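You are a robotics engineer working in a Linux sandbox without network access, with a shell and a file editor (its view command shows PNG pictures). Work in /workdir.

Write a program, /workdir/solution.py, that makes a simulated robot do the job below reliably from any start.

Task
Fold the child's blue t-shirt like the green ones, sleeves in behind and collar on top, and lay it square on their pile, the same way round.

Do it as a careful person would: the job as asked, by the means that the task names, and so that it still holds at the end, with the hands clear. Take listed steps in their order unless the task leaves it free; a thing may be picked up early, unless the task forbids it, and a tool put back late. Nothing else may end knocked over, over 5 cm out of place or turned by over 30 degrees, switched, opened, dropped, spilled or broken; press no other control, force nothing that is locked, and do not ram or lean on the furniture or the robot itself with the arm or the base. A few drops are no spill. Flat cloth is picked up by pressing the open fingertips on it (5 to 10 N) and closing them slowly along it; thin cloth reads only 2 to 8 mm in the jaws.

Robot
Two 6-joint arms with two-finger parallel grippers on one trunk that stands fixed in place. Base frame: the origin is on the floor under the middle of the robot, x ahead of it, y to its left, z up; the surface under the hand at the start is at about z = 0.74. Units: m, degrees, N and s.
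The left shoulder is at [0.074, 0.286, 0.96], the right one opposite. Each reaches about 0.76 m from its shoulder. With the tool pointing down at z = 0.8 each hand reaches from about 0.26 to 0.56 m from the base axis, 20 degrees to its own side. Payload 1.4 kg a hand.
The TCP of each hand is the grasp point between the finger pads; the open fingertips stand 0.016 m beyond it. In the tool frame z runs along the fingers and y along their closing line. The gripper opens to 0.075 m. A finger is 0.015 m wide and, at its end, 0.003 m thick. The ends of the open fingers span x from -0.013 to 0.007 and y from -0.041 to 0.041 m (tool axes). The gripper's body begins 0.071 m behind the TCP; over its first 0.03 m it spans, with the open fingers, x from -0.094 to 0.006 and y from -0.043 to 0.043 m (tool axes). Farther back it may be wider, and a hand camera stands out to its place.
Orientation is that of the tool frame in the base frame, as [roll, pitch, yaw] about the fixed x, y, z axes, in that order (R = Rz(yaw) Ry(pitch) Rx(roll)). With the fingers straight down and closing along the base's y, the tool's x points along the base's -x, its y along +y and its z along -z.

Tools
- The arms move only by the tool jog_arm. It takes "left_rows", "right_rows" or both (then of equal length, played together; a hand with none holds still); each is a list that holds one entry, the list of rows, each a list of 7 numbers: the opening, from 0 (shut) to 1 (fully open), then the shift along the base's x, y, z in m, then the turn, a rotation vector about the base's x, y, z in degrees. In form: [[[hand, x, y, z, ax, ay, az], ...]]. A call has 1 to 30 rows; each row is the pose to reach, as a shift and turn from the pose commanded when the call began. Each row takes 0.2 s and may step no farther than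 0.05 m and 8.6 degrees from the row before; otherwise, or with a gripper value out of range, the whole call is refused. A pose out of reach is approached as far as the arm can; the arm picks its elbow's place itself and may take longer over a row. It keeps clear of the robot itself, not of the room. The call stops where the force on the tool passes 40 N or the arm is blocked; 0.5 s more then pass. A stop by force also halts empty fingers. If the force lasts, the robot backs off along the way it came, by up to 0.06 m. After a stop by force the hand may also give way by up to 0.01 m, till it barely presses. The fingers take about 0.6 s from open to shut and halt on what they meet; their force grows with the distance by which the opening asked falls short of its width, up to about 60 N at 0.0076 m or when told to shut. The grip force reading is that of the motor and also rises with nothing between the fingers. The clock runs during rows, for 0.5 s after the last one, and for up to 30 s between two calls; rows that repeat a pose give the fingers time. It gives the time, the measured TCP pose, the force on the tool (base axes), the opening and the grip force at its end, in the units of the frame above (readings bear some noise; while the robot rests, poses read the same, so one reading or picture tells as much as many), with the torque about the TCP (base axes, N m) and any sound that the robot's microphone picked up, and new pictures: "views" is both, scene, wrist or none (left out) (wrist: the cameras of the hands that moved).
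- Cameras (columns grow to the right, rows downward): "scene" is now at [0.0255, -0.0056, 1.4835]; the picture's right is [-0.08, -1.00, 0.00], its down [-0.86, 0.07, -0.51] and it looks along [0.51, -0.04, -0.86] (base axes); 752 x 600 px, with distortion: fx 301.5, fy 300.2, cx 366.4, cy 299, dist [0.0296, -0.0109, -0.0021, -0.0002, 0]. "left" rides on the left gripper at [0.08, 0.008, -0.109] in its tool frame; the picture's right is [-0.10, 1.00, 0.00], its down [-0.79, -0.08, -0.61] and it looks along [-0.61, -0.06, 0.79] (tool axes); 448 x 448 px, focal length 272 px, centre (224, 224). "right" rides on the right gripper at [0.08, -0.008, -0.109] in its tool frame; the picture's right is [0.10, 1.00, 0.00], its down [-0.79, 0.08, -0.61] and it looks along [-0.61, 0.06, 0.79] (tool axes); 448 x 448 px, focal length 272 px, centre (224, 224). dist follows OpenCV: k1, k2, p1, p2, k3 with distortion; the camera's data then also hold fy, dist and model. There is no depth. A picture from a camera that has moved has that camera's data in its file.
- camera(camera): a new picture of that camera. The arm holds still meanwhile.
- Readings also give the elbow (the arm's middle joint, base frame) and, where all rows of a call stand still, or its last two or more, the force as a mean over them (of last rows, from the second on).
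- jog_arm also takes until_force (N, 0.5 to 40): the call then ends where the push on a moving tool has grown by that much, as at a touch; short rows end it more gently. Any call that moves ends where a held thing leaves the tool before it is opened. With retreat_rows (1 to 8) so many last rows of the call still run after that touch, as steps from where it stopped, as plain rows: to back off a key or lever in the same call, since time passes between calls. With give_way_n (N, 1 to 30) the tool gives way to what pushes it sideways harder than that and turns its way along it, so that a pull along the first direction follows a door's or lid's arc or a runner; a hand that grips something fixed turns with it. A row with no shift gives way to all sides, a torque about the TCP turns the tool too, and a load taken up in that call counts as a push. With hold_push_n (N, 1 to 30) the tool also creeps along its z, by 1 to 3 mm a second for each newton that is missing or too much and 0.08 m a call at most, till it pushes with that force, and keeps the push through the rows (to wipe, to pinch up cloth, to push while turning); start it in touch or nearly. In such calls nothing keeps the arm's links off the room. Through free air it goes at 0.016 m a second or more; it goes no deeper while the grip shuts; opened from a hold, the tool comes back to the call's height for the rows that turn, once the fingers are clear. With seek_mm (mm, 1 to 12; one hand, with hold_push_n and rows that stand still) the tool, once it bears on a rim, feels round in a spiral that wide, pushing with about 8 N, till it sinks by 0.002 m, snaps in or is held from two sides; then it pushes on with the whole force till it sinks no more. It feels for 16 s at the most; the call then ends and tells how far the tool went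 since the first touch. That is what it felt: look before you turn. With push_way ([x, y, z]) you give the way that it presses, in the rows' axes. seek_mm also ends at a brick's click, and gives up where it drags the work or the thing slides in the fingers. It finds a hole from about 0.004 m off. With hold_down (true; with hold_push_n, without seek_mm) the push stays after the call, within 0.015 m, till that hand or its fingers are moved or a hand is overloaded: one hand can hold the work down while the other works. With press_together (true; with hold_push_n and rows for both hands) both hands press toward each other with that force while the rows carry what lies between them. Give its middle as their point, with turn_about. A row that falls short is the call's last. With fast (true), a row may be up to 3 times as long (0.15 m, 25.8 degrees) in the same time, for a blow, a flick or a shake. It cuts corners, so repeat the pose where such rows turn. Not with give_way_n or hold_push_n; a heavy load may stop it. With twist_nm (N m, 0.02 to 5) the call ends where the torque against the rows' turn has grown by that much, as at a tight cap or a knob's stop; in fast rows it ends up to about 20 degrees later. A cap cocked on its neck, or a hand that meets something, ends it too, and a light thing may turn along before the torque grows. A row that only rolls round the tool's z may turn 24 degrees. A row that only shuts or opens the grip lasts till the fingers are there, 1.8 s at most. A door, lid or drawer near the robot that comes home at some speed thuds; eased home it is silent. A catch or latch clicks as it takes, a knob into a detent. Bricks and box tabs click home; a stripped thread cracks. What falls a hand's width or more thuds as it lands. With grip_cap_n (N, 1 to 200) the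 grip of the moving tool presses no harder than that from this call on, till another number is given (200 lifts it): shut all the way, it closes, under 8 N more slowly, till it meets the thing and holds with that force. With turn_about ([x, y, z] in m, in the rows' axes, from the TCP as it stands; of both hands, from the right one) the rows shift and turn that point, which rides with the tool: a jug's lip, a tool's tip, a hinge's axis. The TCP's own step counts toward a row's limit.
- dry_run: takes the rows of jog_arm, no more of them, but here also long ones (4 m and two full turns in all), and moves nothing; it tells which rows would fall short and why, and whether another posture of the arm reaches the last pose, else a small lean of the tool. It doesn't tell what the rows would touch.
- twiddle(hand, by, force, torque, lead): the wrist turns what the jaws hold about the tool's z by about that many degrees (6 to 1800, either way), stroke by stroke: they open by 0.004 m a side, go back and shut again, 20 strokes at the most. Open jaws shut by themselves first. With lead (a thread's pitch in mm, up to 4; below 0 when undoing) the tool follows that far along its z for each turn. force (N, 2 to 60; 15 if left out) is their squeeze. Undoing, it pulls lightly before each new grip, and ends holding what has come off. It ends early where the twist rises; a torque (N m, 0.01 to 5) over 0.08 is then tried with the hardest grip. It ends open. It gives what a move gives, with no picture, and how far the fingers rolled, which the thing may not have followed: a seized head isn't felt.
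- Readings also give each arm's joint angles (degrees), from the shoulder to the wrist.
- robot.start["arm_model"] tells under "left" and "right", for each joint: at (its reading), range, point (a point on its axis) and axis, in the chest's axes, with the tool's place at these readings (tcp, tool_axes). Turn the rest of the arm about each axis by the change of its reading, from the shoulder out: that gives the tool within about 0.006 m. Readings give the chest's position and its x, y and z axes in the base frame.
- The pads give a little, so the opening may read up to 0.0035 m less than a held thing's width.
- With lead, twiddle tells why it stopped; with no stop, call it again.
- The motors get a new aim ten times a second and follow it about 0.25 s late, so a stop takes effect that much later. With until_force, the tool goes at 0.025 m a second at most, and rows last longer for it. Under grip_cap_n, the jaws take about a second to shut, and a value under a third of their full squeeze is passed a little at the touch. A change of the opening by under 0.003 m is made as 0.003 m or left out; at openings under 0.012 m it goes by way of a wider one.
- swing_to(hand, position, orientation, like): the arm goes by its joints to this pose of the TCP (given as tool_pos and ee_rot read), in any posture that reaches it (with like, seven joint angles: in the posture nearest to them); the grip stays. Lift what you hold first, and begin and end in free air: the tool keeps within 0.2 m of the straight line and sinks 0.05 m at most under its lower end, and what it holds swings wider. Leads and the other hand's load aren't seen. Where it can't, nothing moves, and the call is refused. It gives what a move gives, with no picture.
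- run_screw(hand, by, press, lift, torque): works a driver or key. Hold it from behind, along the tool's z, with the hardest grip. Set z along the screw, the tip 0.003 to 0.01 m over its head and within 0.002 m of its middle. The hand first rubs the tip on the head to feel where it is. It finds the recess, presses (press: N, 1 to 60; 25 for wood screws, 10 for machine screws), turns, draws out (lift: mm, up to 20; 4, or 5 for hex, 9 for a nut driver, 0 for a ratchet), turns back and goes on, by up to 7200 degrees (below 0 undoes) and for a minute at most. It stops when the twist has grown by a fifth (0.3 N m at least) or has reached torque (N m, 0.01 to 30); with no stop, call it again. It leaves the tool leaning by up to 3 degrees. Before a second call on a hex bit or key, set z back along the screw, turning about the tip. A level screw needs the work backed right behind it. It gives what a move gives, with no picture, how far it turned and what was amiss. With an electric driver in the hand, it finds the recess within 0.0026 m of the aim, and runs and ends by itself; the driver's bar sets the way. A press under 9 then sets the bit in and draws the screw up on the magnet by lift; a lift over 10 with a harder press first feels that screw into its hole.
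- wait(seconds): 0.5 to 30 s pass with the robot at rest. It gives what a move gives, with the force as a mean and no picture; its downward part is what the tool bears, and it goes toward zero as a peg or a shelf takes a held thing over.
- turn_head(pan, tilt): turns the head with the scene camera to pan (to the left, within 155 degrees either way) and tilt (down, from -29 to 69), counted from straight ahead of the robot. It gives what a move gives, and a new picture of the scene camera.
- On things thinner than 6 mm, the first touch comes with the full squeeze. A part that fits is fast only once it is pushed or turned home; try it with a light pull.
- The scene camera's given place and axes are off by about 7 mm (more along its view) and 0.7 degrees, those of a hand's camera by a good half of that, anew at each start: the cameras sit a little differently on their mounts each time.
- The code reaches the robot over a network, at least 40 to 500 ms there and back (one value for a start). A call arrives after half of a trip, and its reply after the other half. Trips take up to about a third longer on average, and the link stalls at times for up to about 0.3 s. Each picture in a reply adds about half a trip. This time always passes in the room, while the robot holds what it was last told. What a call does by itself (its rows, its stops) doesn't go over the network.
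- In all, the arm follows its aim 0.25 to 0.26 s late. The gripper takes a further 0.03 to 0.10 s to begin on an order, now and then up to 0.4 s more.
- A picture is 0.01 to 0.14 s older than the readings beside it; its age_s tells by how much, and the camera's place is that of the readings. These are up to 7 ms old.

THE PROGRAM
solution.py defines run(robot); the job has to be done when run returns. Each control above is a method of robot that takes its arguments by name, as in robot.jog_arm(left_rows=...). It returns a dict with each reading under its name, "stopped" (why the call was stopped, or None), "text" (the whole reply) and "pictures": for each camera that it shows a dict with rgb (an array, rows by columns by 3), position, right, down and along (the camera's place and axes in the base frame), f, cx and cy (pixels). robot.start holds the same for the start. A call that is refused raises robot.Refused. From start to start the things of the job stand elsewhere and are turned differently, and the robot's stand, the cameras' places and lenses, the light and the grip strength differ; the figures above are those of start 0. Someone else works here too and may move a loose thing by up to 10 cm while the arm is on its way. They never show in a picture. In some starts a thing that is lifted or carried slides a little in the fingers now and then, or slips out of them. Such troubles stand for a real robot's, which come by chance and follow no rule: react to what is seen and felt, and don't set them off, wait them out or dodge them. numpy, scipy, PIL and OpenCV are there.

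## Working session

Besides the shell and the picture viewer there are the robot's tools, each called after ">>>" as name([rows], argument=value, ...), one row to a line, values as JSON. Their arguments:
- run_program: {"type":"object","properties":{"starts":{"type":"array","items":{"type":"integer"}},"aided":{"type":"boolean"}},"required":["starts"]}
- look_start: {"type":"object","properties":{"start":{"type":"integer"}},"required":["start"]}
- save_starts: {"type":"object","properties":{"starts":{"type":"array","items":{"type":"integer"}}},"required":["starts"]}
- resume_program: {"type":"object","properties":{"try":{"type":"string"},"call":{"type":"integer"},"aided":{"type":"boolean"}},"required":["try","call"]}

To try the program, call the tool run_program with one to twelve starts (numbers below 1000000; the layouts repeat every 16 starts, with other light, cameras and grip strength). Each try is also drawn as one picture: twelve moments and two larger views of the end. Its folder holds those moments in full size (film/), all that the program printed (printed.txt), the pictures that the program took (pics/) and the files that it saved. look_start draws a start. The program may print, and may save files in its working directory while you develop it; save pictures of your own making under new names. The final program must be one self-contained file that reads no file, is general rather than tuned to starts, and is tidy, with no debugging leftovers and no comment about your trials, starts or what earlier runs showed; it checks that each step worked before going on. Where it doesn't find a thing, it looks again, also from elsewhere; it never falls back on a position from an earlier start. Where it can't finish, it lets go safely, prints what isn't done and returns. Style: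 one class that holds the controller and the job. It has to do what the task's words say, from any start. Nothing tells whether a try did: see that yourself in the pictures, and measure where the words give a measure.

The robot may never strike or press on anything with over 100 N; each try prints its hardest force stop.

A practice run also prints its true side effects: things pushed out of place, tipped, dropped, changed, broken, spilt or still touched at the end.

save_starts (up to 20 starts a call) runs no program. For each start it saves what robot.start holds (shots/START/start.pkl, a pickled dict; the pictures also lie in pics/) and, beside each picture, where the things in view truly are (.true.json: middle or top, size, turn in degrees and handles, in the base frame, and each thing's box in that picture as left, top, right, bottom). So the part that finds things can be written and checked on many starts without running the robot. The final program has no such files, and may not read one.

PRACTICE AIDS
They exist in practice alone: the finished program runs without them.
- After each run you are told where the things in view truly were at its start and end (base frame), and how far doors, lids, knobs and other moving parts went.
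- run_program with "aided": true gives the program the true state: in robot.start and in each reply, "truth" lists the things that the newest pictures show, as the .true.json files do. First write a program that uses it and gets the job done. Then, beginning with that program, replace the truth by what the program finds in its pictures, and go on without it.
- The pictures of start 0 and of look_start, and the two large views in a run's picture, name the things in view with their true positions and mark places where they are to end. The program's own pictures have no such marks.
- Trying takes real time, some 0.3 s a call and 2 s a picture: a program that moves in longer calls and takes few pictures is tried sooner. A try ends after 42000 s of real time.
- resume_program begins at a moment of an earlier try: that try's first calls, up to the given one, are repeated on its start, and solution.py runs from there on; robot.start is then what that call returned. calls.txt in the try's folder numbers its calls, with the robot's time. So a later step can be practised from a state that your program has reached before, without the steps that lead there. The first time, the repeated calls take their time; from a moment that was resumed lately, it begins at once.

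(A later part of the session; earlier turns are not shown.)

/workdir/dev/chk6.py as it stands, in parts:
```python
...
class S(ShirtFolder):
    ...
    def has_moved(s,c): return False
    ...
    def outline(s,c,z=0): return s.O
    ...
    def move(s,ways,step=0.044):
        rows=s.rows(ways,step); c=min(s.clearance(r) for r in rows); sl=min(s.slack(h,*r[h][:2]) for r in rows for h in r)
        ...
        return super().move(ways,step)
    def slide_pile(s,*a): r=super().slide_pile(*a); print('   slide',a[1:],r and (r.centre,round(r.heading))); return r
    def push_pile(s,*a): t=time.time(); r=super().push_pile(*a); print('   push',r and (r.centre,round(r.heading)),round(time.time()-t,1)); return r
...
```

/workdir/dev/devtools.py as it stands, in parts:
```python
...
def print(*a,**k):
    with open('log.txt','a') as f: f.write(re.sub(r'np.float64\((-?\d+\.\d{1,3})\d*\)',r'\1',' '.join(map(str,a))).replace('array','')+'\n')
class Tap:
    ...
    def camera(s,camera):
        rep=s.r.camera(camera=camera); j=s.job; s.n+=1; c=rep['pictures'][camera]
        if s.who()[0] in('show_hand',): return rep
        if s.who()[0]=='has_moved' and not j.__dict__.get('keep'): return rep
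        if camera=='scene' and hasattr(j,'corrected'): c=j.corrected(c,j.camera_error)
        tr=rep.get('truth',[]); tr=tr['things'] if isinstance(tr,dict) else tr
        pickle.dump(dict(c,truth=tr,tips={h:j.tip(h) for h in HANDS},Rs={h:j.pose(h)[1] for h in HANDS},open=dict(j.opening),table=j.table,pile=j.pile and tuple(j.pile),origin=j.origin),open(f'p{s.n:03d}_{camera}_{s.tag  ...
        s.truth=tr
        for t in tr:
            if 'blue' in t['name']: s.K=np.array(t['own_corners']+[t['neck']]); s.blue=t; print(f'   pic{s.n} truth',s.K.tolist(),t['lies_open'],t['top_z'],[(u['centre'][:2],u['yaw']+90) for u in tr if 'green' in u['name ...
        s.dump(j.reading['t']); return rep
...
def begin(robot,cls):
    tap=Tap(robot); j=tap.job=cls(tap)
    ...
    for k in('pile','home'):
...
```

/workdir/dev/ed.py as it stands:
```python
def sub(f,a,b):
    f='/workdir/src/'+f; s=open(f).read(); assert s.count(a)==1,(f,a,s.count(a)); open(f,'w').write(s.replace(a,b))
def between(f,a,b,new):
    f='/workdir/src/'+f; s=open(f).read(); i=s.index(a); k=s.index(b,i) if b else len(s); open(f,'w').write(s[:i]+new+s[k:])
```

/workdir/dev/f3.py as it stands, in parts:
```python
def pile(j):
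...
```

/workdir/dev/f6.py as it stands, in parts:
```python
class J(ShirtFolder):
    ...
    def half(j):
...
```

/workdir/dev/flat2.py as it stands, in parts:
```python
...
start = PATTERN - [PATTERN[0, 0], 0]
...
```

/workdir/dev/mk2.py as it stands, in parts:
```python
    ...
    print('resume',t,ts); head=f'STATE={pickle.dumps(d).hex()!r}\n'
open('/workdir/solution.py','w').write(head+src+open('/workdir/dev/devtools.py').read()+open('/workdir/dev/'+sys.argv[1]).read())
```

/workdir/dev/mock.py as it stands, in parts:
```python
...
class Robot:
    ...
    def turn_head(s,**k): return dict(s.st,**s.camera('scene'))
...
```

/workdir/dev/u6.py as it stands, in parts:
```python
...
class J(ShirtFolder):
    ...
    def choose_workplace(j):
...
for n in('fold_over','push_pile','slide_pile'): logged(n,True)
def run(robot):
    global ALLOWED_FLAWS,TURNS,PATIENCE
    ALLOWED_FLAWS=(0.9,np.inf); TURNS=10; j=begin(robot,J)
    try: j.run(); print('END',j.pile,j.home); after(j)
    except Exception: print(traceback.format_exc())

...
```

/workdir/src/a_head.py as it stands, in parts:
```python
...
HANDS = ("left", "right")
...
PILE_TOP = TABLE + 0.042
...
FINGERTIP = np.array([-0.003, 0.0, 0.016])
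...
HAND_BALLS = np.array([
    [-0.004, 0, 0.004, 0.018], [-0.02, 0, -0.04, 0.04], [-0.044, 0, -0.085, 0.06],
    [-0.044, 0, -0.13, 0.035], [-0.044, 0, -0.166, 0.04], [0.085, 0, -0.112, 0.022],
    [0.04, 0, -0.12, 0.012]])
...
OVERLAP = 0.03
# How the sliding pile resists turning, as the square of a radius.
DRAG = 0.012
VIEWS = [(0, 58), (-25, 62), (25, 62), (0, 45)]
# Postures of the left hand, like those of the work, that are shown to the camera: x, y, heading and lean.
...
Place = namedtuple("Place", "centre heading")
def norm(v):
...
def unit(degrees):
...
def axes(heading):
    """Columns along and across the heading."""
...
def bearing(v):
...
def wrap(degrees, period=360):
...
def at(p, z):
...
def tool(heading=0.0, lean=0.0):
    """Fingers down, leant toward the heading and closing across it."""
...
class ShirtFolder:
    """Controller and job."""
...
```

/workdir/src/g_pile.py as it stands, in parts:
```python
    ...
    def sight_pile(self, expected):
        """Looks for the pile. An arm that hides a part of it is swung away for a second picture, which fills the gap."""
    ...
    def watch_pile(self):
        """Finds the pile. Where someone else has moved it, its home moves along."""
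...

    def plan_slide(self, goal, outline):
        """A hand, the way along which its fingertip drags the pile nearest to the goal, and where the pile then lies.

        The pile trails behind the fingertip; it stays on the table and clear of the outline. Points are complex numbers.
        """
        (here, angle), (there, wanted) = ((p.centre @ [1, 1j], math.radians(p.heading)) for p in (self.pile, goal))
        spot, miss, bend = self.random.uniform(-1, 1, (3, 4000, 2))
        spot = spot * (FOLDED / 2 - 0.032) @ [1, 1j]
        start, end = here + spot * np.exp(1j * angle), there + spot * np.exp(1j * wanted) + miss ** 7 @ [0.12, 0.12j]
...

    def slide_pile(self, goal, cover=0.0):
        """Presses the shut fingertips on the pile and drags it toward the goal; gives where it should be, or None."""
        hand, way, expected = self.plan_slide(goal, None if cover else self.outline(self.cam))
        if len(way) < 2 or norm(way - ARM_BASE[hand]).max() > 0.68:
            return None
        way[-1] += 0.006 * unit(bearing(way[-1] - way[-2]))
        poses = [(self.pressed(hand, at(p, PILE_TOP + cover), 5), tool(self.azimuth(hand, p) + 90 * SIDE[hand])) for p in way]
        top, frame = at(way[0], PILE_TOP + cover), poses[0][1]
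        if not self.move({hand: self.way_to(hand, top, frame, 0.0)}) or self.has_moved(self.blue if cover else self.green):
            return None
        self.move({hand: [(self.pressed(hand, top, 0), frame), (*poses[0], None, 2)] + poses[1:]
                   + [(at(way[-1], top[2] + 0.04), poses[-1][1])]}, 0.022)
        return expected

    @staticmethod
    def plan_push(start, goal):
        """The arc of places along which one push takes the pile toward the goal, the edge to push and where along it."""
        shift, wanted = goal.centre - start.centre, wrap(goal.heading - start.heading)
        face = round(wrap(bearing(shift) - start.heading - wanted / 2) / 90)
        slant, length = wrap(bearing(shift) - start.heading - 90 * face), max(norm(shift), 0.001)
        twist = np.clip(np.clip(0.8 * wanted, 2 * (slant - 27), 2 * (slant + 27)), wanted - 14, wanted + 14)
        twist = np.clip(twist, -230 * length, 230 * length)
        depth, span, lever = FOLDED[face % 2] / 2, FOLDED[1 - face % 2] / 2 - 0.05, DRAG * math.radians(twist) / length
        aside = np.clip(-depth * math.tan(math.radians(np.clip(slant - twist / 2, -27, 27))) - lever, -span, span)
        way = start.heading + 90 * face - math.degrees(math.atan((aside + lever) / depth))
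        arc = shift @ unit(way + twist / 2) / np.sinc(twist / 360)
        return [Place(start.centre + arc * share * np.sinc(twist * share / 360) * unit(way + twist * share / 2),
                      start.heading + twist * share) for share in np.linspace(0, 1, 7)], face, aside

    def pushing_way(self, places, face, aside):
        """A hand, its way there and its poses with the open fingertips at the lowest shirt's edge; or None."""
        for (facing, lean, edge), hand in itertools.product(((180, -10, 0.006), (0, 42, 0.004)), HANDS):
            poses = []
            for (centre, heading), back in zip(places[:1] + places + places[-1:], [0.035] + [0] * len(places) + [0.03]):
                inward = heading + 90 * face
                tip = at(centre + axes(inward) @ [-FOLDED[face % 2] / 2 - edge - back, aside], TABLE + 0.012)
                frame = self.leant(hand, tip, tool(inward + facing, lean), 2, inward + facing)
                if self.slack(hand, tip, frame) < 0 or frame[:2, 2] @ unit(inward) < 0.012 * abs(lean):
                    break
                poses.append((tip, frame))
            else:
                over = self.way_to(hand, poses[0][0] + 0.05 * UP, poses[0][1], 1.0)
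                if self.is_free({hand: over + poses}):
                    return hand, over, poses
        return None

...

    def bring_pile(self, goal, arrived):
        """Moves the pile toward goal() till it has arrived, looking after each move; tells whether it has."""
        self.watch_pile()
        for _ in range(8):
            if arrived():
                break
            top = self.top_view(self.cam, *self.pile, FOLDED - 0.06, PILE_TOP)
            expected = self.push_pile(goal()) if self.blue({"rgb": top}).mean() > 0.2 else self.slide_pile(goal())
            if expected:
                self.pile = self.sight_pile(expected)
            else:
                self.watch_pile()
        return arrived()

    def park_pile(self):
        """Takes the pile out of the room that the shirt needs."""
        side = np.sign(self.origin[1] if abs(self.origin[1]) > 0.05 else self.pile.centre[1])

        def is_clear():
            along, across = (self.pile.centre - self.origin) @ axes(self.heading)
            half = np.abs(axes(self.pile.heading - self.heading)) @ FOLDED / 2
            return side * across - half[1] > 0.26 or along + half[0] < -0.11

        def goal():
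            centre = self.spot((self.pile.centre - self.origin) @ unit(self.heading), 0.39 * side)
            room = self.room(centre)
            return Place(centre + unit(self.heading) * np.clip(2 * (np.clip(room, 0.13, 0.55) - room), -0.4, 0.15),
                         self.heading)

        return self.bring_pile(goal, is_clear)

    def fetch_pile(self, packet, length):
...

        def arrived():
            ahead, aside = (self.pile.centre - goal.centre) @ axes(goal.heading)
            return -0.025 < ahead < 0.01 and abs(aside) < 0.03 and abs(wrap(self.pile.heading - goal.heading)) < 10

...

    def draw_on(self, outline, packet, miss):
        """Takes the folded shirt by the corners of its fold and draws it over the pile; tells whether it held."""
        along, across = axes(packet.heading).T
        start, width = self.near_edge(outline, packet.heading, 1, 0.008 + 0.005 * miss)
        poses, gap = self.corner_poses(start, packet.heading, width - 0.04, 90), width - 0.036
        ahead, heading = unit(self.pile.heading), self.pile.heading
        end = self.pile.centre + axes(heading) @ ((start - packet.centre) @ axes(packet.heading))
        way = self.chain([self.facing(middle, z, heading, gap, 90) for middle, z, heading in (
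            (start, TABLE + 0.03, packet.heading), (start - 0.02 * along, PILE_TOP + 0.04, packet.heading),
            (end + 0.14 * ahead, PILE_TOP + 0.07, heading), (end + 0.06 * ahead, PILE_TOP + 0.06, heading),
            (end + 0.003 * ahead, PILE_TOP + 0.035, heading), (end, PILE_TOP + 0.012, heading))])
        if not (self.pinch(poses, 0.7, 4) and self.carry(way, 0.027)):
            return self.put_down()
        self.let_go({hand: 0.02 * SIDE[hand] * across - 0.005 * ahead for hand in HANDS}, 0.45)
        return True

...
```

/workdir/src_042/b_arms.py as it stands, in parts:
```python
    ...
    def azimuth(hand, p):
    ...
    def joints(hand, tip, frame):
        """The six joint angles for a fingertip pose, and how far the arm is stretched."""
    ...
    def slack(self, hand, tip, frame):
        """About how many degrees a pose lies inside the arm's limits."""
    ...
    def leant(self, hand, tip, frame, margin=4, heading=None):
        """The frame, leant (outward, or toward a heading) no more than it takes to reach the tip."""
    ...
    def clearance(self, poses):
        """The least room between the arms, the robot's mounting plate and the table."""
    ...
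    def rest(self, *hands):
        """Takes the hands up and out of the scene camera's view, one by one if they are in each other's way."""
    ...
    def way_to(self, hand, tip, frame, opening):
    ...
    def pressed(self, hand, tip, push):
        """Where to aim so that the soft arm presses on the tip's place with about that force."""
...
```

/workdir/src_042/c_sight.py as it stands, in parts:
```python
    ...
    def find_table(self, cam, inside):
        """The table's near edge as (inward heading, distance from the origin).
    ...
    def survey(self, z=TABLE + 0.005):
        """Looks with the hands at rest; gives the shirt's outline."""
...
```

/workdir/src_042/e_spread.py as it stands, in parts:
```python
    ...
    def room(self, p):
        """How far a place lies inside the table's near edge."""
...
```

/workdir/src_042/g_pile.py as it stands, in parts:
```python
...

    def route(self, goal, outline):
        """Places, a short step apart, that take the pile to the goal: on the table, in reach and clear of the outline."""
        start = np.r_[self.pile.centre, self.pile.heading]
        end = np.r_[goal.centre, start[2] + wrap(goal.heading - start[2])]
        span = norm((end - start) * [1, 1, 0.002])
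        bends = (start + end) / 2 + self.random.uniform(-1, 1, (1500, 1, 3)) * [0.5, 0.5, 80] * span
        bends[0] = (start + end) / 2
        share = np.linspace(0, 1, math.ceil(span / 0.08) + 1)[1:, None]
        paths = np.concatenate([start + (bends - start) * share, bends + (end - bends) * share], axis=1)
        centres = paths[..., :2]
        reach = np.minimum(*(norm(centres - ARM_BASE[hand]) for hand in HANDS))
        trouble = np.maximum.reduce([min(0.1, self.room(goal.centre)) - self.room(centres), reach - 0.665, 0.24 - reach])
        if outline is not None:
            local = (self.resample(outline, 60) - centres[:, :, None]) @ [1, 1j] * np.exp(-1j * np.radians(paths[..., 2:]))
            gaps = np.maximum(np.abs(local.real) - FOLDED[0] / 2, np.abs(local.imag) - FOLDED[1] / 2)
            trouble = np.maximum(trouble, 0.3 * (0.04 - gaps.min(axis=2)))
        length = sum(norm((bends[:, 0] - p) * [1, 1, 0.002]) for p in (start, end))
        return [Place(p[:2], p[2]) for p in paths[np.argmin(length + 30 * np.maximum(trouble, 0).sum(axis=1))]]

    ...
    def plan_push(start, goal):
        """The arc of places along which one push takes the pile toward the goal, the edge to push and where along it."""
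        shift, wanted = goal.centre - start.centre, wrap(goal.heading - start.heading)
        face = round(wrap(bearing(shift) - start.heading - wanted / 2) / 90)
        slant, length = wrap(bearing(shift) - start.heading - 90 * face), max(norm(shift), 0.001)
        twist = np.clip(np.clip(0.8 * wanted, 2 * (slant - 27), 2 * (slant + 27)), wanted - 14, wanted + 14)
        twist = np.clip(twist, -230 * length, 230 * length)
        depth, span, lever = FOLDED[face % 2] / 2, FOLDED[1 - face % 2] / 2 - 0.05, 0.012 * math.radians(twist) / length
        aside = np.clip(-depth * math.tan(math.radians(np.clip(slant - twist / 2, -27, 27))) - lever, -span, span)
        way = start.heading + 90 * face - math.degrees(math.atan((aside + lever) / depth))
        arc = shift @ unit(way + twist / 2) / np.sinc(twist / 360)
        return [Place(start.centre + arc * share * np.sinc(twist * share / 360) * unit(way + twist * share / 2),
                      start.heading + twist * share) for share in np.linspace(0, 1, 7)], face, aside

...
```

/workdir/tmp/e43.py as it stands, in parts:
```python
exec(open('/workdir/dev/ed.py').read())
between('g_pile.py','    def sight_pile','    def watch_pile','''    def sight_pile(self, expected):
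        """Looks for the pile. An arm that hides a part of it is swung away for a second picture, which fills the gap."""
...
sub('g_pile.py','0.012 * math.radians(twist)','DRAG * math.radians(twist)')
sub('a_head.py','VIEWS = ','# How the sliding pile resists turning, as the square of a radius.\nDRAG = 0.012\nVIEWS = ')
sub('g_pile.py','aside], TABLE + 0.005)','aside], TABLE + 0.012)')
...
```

```bash
cd /workdir && cat > tmp/e45.py <<'EOF'
exec(open('/workdir/dev/ed.py').read())
old=open('/workdir/src_042/g_pile.py').read()
route=old[old.index('    def route(self'):old.index('    def slide_pile')]
between('g_pile.py','    def plan_slide','    @staticmethod\n    def plan_push',route+'''    def slide_pile(self, goal, cover=0.0):
        """Slides the pile under the open fingertips as far as one hand can; gives where it should be.

        A firm press in its middle, one finger behind the other, keeps the shirts from shifting on each other.
        """
        stages, options = [self.pile] + self.route(goal, None if cover else self.outline(self.cam)), []
        steps = np.diff([stage.centre for stage in stages], axis=0)
        for hand, offset in itertools.product(HANDS, range(-180, 180, 15)):
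            way, cost = [], 0
            for (centre, heading), step in zip(stages, [np.zeros(2), *steps]):
                tip = self.pressed(hand, at(centre + 0.02 * step / max(norm(step), 0.01), PILE_TOP + cover / 3), 10)
                pose = tip, self.leant(hand, tip, tool(heading + offset), 4, heading + offset)
                if self.slack(hand, *pose) < 1 or self.clearance({hand: (at(tip, PILE_TOP - 0.02), pose[1])}) < 0:
                    break
                way.append(pose)
                cost += abs(wrap(heading + offset + 90 - bearing(step), 180)) + 0.5 * abs(self.joints(hand, *pose)[0][5])
            if len(way) > 1:
                options.append((-len(way), cost, hand, way))
        if not options:
            return None
        hand, way = min(options, key=lambda option: option[:2])[2:]
        top, frame, end = at(self.pile.centre, PILE_TOP + cover), way[0][1], stages[len(way) - 1]
        if not self.move({hand: self.way_to(hand, top, frame, 1.0)}) or self.has_moved(self.blue if cover else self.green):
            return None
        self.move({hand: [(self.pressed(hand, top, 0), frame, None, 2), (*way[0], None, 4)] + way[1:]
                   + [(*way[-1], None, 2), (at(end.centre, top[2] + 0.04), way[-1][1])]}, 0.018)
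        return end

''')
sub('g_pile.py','DRAG * math.radians(twist)','0.012 * math.radians(twist)')
sub('a_head.py','# How the sliding pile resists turning, as the square of a radius.\nDRAG = 0.012\n','')
sub('g_pile.py','frame[:2, 2] @ unit(inward) < 0.012 * abs(lean)','frame[:2, 2] @ unit(inward) < (-0.3 if facing else 0.5)')
sub('g_pile.py','poses[-1][1])]}, 0.022)','poses[-1][1])]}, 0.014)')
EOF
python tmp/e45.py; cat > dev/u9.py <<'EOF'
def run(robot):
    j=begin(robot,J)
    try:
        j.rest(*HANDS); j.reading=robot.turn_head(pan=0,tilt=58); j.home=j.pile=j.sight_pile(None); O=j.survey(); j.table=j.find_table(j.cam,O.mean(axis=0)); ShirtFolder.choose_workplace(j)
        if j.heading>10: G=[(0.25,-0.62,10),(0.25,-0.62,28),(0.137,-0.625,-44)]*2
        elif j.heading<-10: G=[(0.55,0.58,-22),(0.68,0.02,74)]*2
        else: G=[(0.43,-0.33,0),(0.43,-0.33,15),(0.53,-0.55,-27),(0.42,-0.33,5),(0.42,-0.35,-10),(0.45,-0.35,-10),(0.5,-0.55,24),(0.42,-0.33,0)]
        for x,y,h in G:
            g=Place(np.array([x,y]),h)
            for _ in range(2):
                if norm(j.pile.centre-g.centre)<0.015 and abs(wrap(j.pile.heading-h))<6: break
                j.pile=j.sight_pile(j.slide_pile(g) or j.pile)
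    except Exception: print(traceback.format_exc())
EOF
python - <<'EOF'
s=open('/workdir/dev/u6.py').read(); open('/workdir/dev/u9f.py','w').write(s[:s.index('def run(robot)')]+open('/workdir/dev/u9.py').read())
s=open('/workdir/dev/devtools.py').read(); open('/workdir/dev/devtools.py','w').write(s.replace("for u in tr if 'green' in u['name']])","for u in sorted([u for u in tr if 'green' in u['name']],key=lambda u:-u['centre'][2])])"))
EOF
python dev/chk6.py 1 5 2| grep -v 'hold\|flap\|lay 0\|turned\|swap\|collar\|0.741' | cut -c1-200; python dev/mk2.py u9f.py
```

```text
LAYOUT 1 [ 0.322 -0.36 ] 28.08
 park True
   slide () (array([ 0.352, -0.344]), 28)
   BAD ['carry', 'draw_on', 'stack'] -0.0 4 [('left', array([ 0.24, -0.32,  0.82])), ('right', array([ 0.3 , -0.46,  0.82]))]
   BAD ['let_go', 'draw_on', 'stack'] -0.0 6 [('left', array([ 0.23, -0.32,  0.8 ])), ('right', array([ 0.3 , -0.47,  0.8 ]))]
 stack True
   push (array([ 0.28 , -0.413]), 5) 0.8
   push (array([ 0.139, -0.626]), -34) 0.8
 return True Place(centre=array([ 0.137, -0.625]), heading=-44.0) 222
LAYOUT 5 [0.316 0.29 ] -22.619999999999997
   BAD ['slide_pile', 'slide_pile', 'bring_pile'] -0.015 3 [('left', array([ 0.64, -0.04,  0.74]))]
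   slide () (array([0.697, 0.341]), 36)
   slide () (array([0.566, 0.608]), -23)
 park True
   slide () (array([0.347, 0.277]), -23)
   BAD ['carry', 'draw_on', 'stack'] -0.0 6 [('left', array([0.28, 0.39, 0.79])), ('right', array([0.22, 0.25, 0.79]))]
   BAD ['let_go', 'draw_on', 'stack'] -0.0 17 [('left', array([0.28, 0.39, 0.79])), ('right', array([0.22, 0.25, 0.79]))]
 stack True
   push (array([0.346, 0.202]), 2) 1.4
   push (array([ 0.67, -0.06]), 60) 0.8
 return True Place(centre=array([ 0.67, -0.06]), heading=74.0) 235
LAYOUT 2 [0.314 0.   ] -0.0
 park True
   slide () (array([0.348, 0.   ]), 0)
 stack True
   push (array([ 0.497, -0.482]), 7) 0.8
 return True Place(centre=array([ 0.497, -0.482]), heading=9.0) 195
```

>>> run_program(starts=[94,81,21], aided=true)

```text
start 94: the program ran to its end; ended at 143 s after 54 calls; force stops 0; side effects: guest pile was pushed out of place; picture: runs/045_start94/film.png
truly, at the start (base frame, m): blue t-shirt middle [0.441, -0.004, 0.766], its own corners (two of the hem, then the upper outer ends) [[0.458, -0.014, 0.741], [0.434, 0.049, 0.741], [0.419, 0.088, 0.745], [0.494, -0.088, 0.741]], the middle of its top edge [0.461, 0.109, 0.741], 24% lying open; folded green t-shirt middle [0.424, -0.464, 0.771], turned -77.0 degrees; folded green t-shirt middle [0.423, -0.455, 0.75], turned -80.0 degrees
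truly, at the end (base frame, m): blue t-shirt middle [0.441, -0.004, 0.766], its own corners (two of the hem, then the upper outer ends) [[0.458, -0.014, 0.741], [0.434, 0.049, 0.741], [0.419, 0.088, 0.745], [0.494, -0.088, 0.741]], the middle of its top edge [0.461, 0.109, 0.741], 24% lying open; folded green t-shirt middle [0.41, -0.323, 0.771], turned -91.0 degrees; folded green t-shirt middle [0.408, -0.322, 0.75], turned -94.0 degrees

start 81: the program ran to its end; ended at 225 s after 102 calls; force stops 0; side effects: none; picture: runs/045_start81/film.png
truly, at the start (base frame, m): blue t-shirt middle [0.412, -0.279, 0.766], its own corners (two of the hem, then the upper outer ends) [[0.421, -0.296, 0.741], [0.435, -0.23, 0.741], [0.443, -0.189, 0.745], [0.412, -0.378, 0.741]], the middle of its top edge [0.49, -0.194, 0.741], 24% lying open; folded green t-shirt middle [0.137, -0.625, 0.771], turned -134.0 degrees; folded green t-shirt middle [0.138, -0.622, 0.75], turned -137.0 degrees
truly, at the end (base frame, m): blue t-shirt middle [0.412, -0.279, 0.766], its own corners (two of the hem, then the upper outer ends) [[0.421, -0.296, 0.741], [0.435, -0.23, 0.741], [0.443, -0.189, 0.745], [0.412, -0.378, 0.741]], the middle of its top edge [0.49, -0.194, 0.741], 24% lying open; folded green t-shirt middle [0.124, -0.606, 0.771], turned -111.0 degrees; folded green t-shirt middle [0.123, -0.603, 0.75], turned -114.0 degrees

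start 21: the program ran to its end; ended at 158 s after 51 calls; force stops 0; side effects: guest pile was pushed out of place; picture: runs/045_start21/film.png
truly, at the start (base frame, m): blue t-shirt middle [0.461, 0.237, 0.766], its own corners (two of the hem, then the upper outer ends) [[0.477, 0.247, 0.741], [0.411, 0.257, 0.741], [0.369, 0.263, 0.745], [0.56, 0.242, 0.741]], the middle of its top edge [0.372, 0.31, 0.741], 24% lying open
truly, at the end (base frame, m): blue t-shirt middle [0.451, 0.26, 0.765], its own corners (two of the hem, then the upper outer ends) [[0.466, 0.271, 0.741], [0.399, 0.256, 0.741], [0.358, 0.248, 0.745], [0.505, 0.332, 0.743]], the middle of its top edge [0.339, 0.296, 0.742], 24% lying open
```

```bash
cd /workdir && python dev/pm.py 045 14; grep -h -A8 Trace runs/045*/log.txt
```

```text
== start21
  SLIDE l (678,-44,74) goal (550,580,-22) exp (672,485,46) seen (642,383,73) true 
  SLIDE l (642,383,73) goal (550,580,-22) exp (550,580,-22) seen (537,532,-50) true (533,546,30)(530,546,28)
  SLIDE l (537,532,-50) goal (680,20,74) exp (680,212,61) seen (669,278,107) true 
  SLIDE l (669,278,107) goal (680,20,74) exp (680,20,74) seen (703,93,98) true 
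  SLIDE l (703,93,98) goal (550,580,-22) exp (657,492,32) seen (647,345,31) true 
  SLIDE l (647,345,31) goal (550,580,-22) exp (550,580,-21) seen (568,545,2) true (554,540,90)(552,533,88)
  SLIDE l (568,545,2) goal (680,20,74) exp (682,91,73) seen (706,202,43) true 
  SLIDE l (706,202,43) goal (680,20,74) exp (680,20,74) seen (697,42,64) true 
== start81
  SLIDE r (146,-623,-48) goal (250,-620,10) exp None seen (146,-623,-47) true 
  SLIDE r (146,-623,-47) goal (250,-620,10) exp (250,-620,10) seen (252,-615,-13) true 
  SLIDE r (252,-615,-13) goal (250,-620,28) exp (250,-620,28) seen (244,-624,4) true 
  SLIDE r (244,-624,4) goal (250,-620,28) exp (250,-620,28) seen (247,-623,9) true 
  SLIDE r (247,-623,9) goal (137,-625,-44) exp (137,-625,-44) seen (134,-597,-19) true 
  SLIDE r (134,-597,-19) goal (137,-625,-44) exp (137,-625,-44) seen (139,-611,-32) true 
  SLIDE r (139,-611,-32) goal (250,-620,10) exp (250,-620,10) seen (250,-623,1) true 
  SLIDE r (250,-623,1) goal (250,-620,10) exp (250,-620,10) seen (250,-619,6) true 
  SLIDE r (250,-619,6) goal (250,-620,28) exp (250,-620,28) seen (248,-616,9) true 
  SLIDE r (248,-616,9) goal (250,-620,28) exp (250,-620,28) seen (248,-619,9) true 
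  SLIDE r (248,-619,9) goal (137,-625,-44) exp (137,-625,-44) seen (136,-598,-16) true 
  SLIDE r (136,-598,-16) goal (137,-625,-44) exp (137,-625,-44) seen (136,-604,-23) true 
== start94
  SLIDE r (431,-476,12) goal (430,-330,0) exp (430,-330,0) seen (424,-332,0) true (416,-319,2)(415,-315,-1)
  SLIDE l (424,-332,0) goal (430,-330,15) exp (430,-330,15) seen (424,-330,0) true (416,-318,2)(415,-315,-1)
  SLIDE l (424,-330,0) goal (430,-330,15) exp (430,-330,15) seen (424,-330,0) true (416,-318,2)(414,-315,-1)
  SLIDE r (424,-330,0) goal (530,-550,-27) exp (530,-550,-27) seen (514,-544,-17) true (507,-530,-14)(505,-528,-17)
  SLIDE r (514,-544,-17) goal (530,-550,-27) exp (530,-550,-27) seen (533,-549,-19) true (526,-535,-17)(524,-531,-20)
  SLIDE r (533,-549,-19) goal (420,-330,5) exp (420,-330,5) seen (413,-332,5) true (407,-320,8)(407,-313,5)
  SLIDE r (413,-332,5) goal (420,-350,-10) exp (420,-350,-10) seen (423,-359,-4) true (415,-347,-3)(413,-347,-5)
  SLIDE r (423,-359,-4) goal (450,-350,-10) exp (450,-350,-10) seen (451,-345,-5) true (443,-332,-5)(441,-334,-8)
  SLIDE r (451,-345,-5) goal (500,-550,24) exp (500,-550,24) seen (486,-545,20) true (481,-533,18)(478,-527,16)
  SLIDE r (486,-545,20) goal (420,-330,0) exp (420,-330,0) seen (418,-336,-2) true (410,-323,-1)(408,-322,-4)
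```

```bash
cd /workdir && cat > tmp/e46.py <<'EOF'
exec(open('/workdir/dev/ed.py').read())
between('g_pile.py','    def slide_pile','    @staticmethod\n    def plan_push','''    def sliding_way(self, hand, stages, spot, twist, z):
        """Poses of a hand that presses on a spot of the pile and leads it through the stages, as far as it can."""
        way, spot = [], (spot - self.pile.centre) @ axes(self.pile.heading)
        for before, (centre, heading) in zip(stages[:1] + stages, stages):
            lead = 0.02 * (centre - before.centre) / max(norm(centre - before.centre), 0.01)
            place = at(centre + axes(heading) @ spot + lead, z)
            heading += twist + np.clip(heading - stages[0].heading, -7, 7)
            frame = self.leant(hand, place, tool(heading), 4, heading)
            hand_low = (HAND_BALLS[2:, :3] - FINGERTIP) @ frame[2] - HAND_BALLS[2:, 3]
            if self.slack(hand, place, frame) < 1 or hand_low.min() < 0 or self.clearance({hand: (place, frame)}) < 0:
                break
            way.append((self.pressed(hand, place, 10), frame))
        return way

    def slide_pile(self, goal, cover=0.0):
        """Slides the pile under the open fingertips as far as one hand can; gives where it should be.

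        A firm press near its middle, one finger behind the other, keeps the shirts from shifting on each other.
        """
        stages, options = [self.pile] + self.route(goal, None if cover else self.outline(self.cam)), []
        for hand, twist, nearer in itertools.product(HANDS, range(-180, 180, 15), (0, 0.02, 0.04)):
            spot = self.pile.centre - nearer * unit(self.azimuth(hand, self.pile.centre))
            if len(way := self.sliding_way(hand, stages, spot, twist, PILE_TOP + cover / 2)) > 1:
                awkward = np.mean([abs(wrap(bearing(b[1][:, 1]) - bearing(b[0] - a[0]), 180))
                                   + 0.5 * abs(self.joints(hand, *b)[0][5]) for a, b in zip(way, way[1:])])
                options.append((awkward / 200 + 20 * nearer - 2 * len(way) / len(stages), hand, spot, way))
        if not options:
            return None
        _, hand, spot, way = min(options, key=lambda option: option[0])
        top, frame, (end, last) = at(spot, PILE_TOP + cover), way[0][1], way[-1]
        if not self.move({hand: self.way_to(hand, top, frame, 1.0)}) or self.has_moved(self.blue if cover else self.green):
            return None
        self.move({hand: [(self.pressed(hand, top, 0), frame, None, 2), (*way[0], None, 4)] + way[1:]
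                   + [(end, last, None, 2), (at(end, top[2] + 0.04), last)]}, 0.018)
        return stages[len(way) - 1]

''')
sub('g_pile.py','''        span = norm((end - start) * [1, 1, 0.002])
''','''        least = min(0.006 * abs(end[2] - start[2]), 0.2)
        span = max(norm(end[:2] - start[:2]), least, 0.01)
''')
sub('g_pile.py','''        length = sum(norm((bends[:, 0] - p) * [1, 1, 0.002]) for p in (start, end))
''','''        legs = np.array([bends[:, 0] - start, end - bends[:, 0]])
        length = norm(legs * [1, 1, 0.002]).sum(axis=0) + 2 * np.maximum(least - norm(legs[..., :2]).sum(axis=0), 0)
''')
sub('g_pile.py','''        """Places, a short step apart, that take the pile to the goal: on the table, in reach and clear of the outline."""
''','''        """Places, a short step apart, that take the pile to the goal: on the table, in reach and clear of the outline.

        The pile turns only while it slides, so a turn on the spot becomes a small detour.
        """
''')
sub('g_pile.py','reach - 0.665','reach - 0.63')
between('g_pile.py','    def bring_pile','            top = self.top_view','''    def bring_pile(self, goal, miss):
        """Moves the pile toward goal() till miss() is under 1, looking after each move; tells whether it came near."""
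        self.watch_pile()
        for _ in range(8):
            if miss() < 1:
                break
''')
sub('g_pile.py','        return arrived()\n','        return miss() < 1.6\n')
sub('g_pile.py','def is_clear():','def miss():')
sub('g_pile.py','return side * across - half[1] > 0.26 or along + half[0] < -0.11','return min(0.28 + half[1] - side * across, 0.13 + along + half[0]) / 0.02')
sub('g_pile.py','self.bring_pile(goal, is_clear)','self.bring_pile(goal, miss)')
between('g_pile.py','        def arrived():','    def draw_on','''        def miss():
            ahead, aside = (self.pile.centre - goal.centre) @ axes(goal.heading)
            return max(ahead / 0.012, -ahead / 0.025, abs(aside) / 0.03, abs(wrap(self.pile.heading - goal.heading)) / 10)

        return self.room(goal.centre) > 0.03 and self.bring_pile(lambda: goal, miss)

    def return_pile(self):
        """Brings the pile back to where it lay at first."""
        return self.bring_pile(lambda: self.home, lambda: max(norm(self.pile.centre - self.home.centre) / 0.025,
                                                              abs(wrap(self.pile.heading - self.home.heading)) / 17))

''')
EOF
python tmp/e46.py; python dev/chk6.py 1 5 2| grep -v 'hold\|flap\|lay 0\|turned\|swap\|collar\|0.741' | cut -c1-200; grep -n -B3 -A3 '^DRAW_ON' runs/042_start82/log.txt | cut -c1-60; awk '$2>355 && $2<378' runs/042_start82/calls.txt | cut -c1-50
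```

```text
LAYOUT 1 [ 0.322 -0.36 ] 28.08
 park True
   slide () (array([ 0.352, -0.344]), 28)
   BAD ['carry', 'draw_on', 'stack'] -0.0 4 [('left', array([ 0.24, -0.32,  0.82])), ('right', array([ 0.3 , -0.46,  0.82]))]
   BAD ['let_go', 'draw_on', 'stack'] -0.0 6 [('left', array([ 0.23, -0.32,  0.8 ])), ('right', array([ 0.3 , -0.47,  0.8 ]))]
 stack True
   push (array([ 0.28 , -0.413]), 5) 0.8
   push (array([ 0.139, -0.626]), -34) 0.7
 return True Place(centre=array([ 0.137, -0.625]), heading=-44.0) 222
LAYOUT 5 [0.316 0.29 ] -22.619999999999997
   slide () (array([0.635, 0.44 ]), 59)
   slide () (array([0.563, 0.59 ]), -8)
   slide () (array([0.517, 0.629]), -23)
 park True
   slide () (array([0.347, 0.277]), -23)
   BAD ['carry', 'draw_on', 'stack'] -0.0 6 [('left', array([0.28, 0.39, 0.79])), ('right', array([0.22, 0.25, 0.79]))]
   BAD ['let_go', 'draw_on', 'stack'] -0.0 17 [('left', array([0.28, 0.39, 0.79])), ('right', array([0.22, 0.25, 0.79]))]
 stack True
   push (array([0.347, 0.19 ]), 3) 1.5
   push (array([ 0.669, -0.062]), 60) 0.6
 return True Place(centre=array([ 0.67, -0.06]), heading=74.0) 242
LAYOUT 2 [0.314 0.   ] -0.0
 park True
   slide () (array([0.348, 0.   ]), 0)
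 stack True
   push (array([ 0.497, -0.482]), 7) 0.8
 return True Place(centre=array([ 0.497, -0.482]), heading=9.0) 195
128-pinch<draw_on t=355.9 w=2620 |l [0.567 0.078 0.752] e[15
129-draw_on<g t=360.4 w=2765 |l [0.295 0.065 0.798] e[ 4 -3 
130-let_go<draw_on t=366.9 w=2845 |l [0.2   0.549 0.98 ] e[ 
131:DRAW_ON  True
132-   pic56 truth [[0.457, 0.017, 0.792], [0.45, 0.006, 0.7
133-STACK  True
134-FLAW  0.6851270916036419
158 355.9 s jog_arm
159 360.4 s jog_arm
160 366.9 s jog_arm
161 367.3 s camera
162 368.2 s camera
163 369.9 s dry_run
164 370.5 s dry_run
165 376.1 s jog_arm
166 376.6 s camera
```

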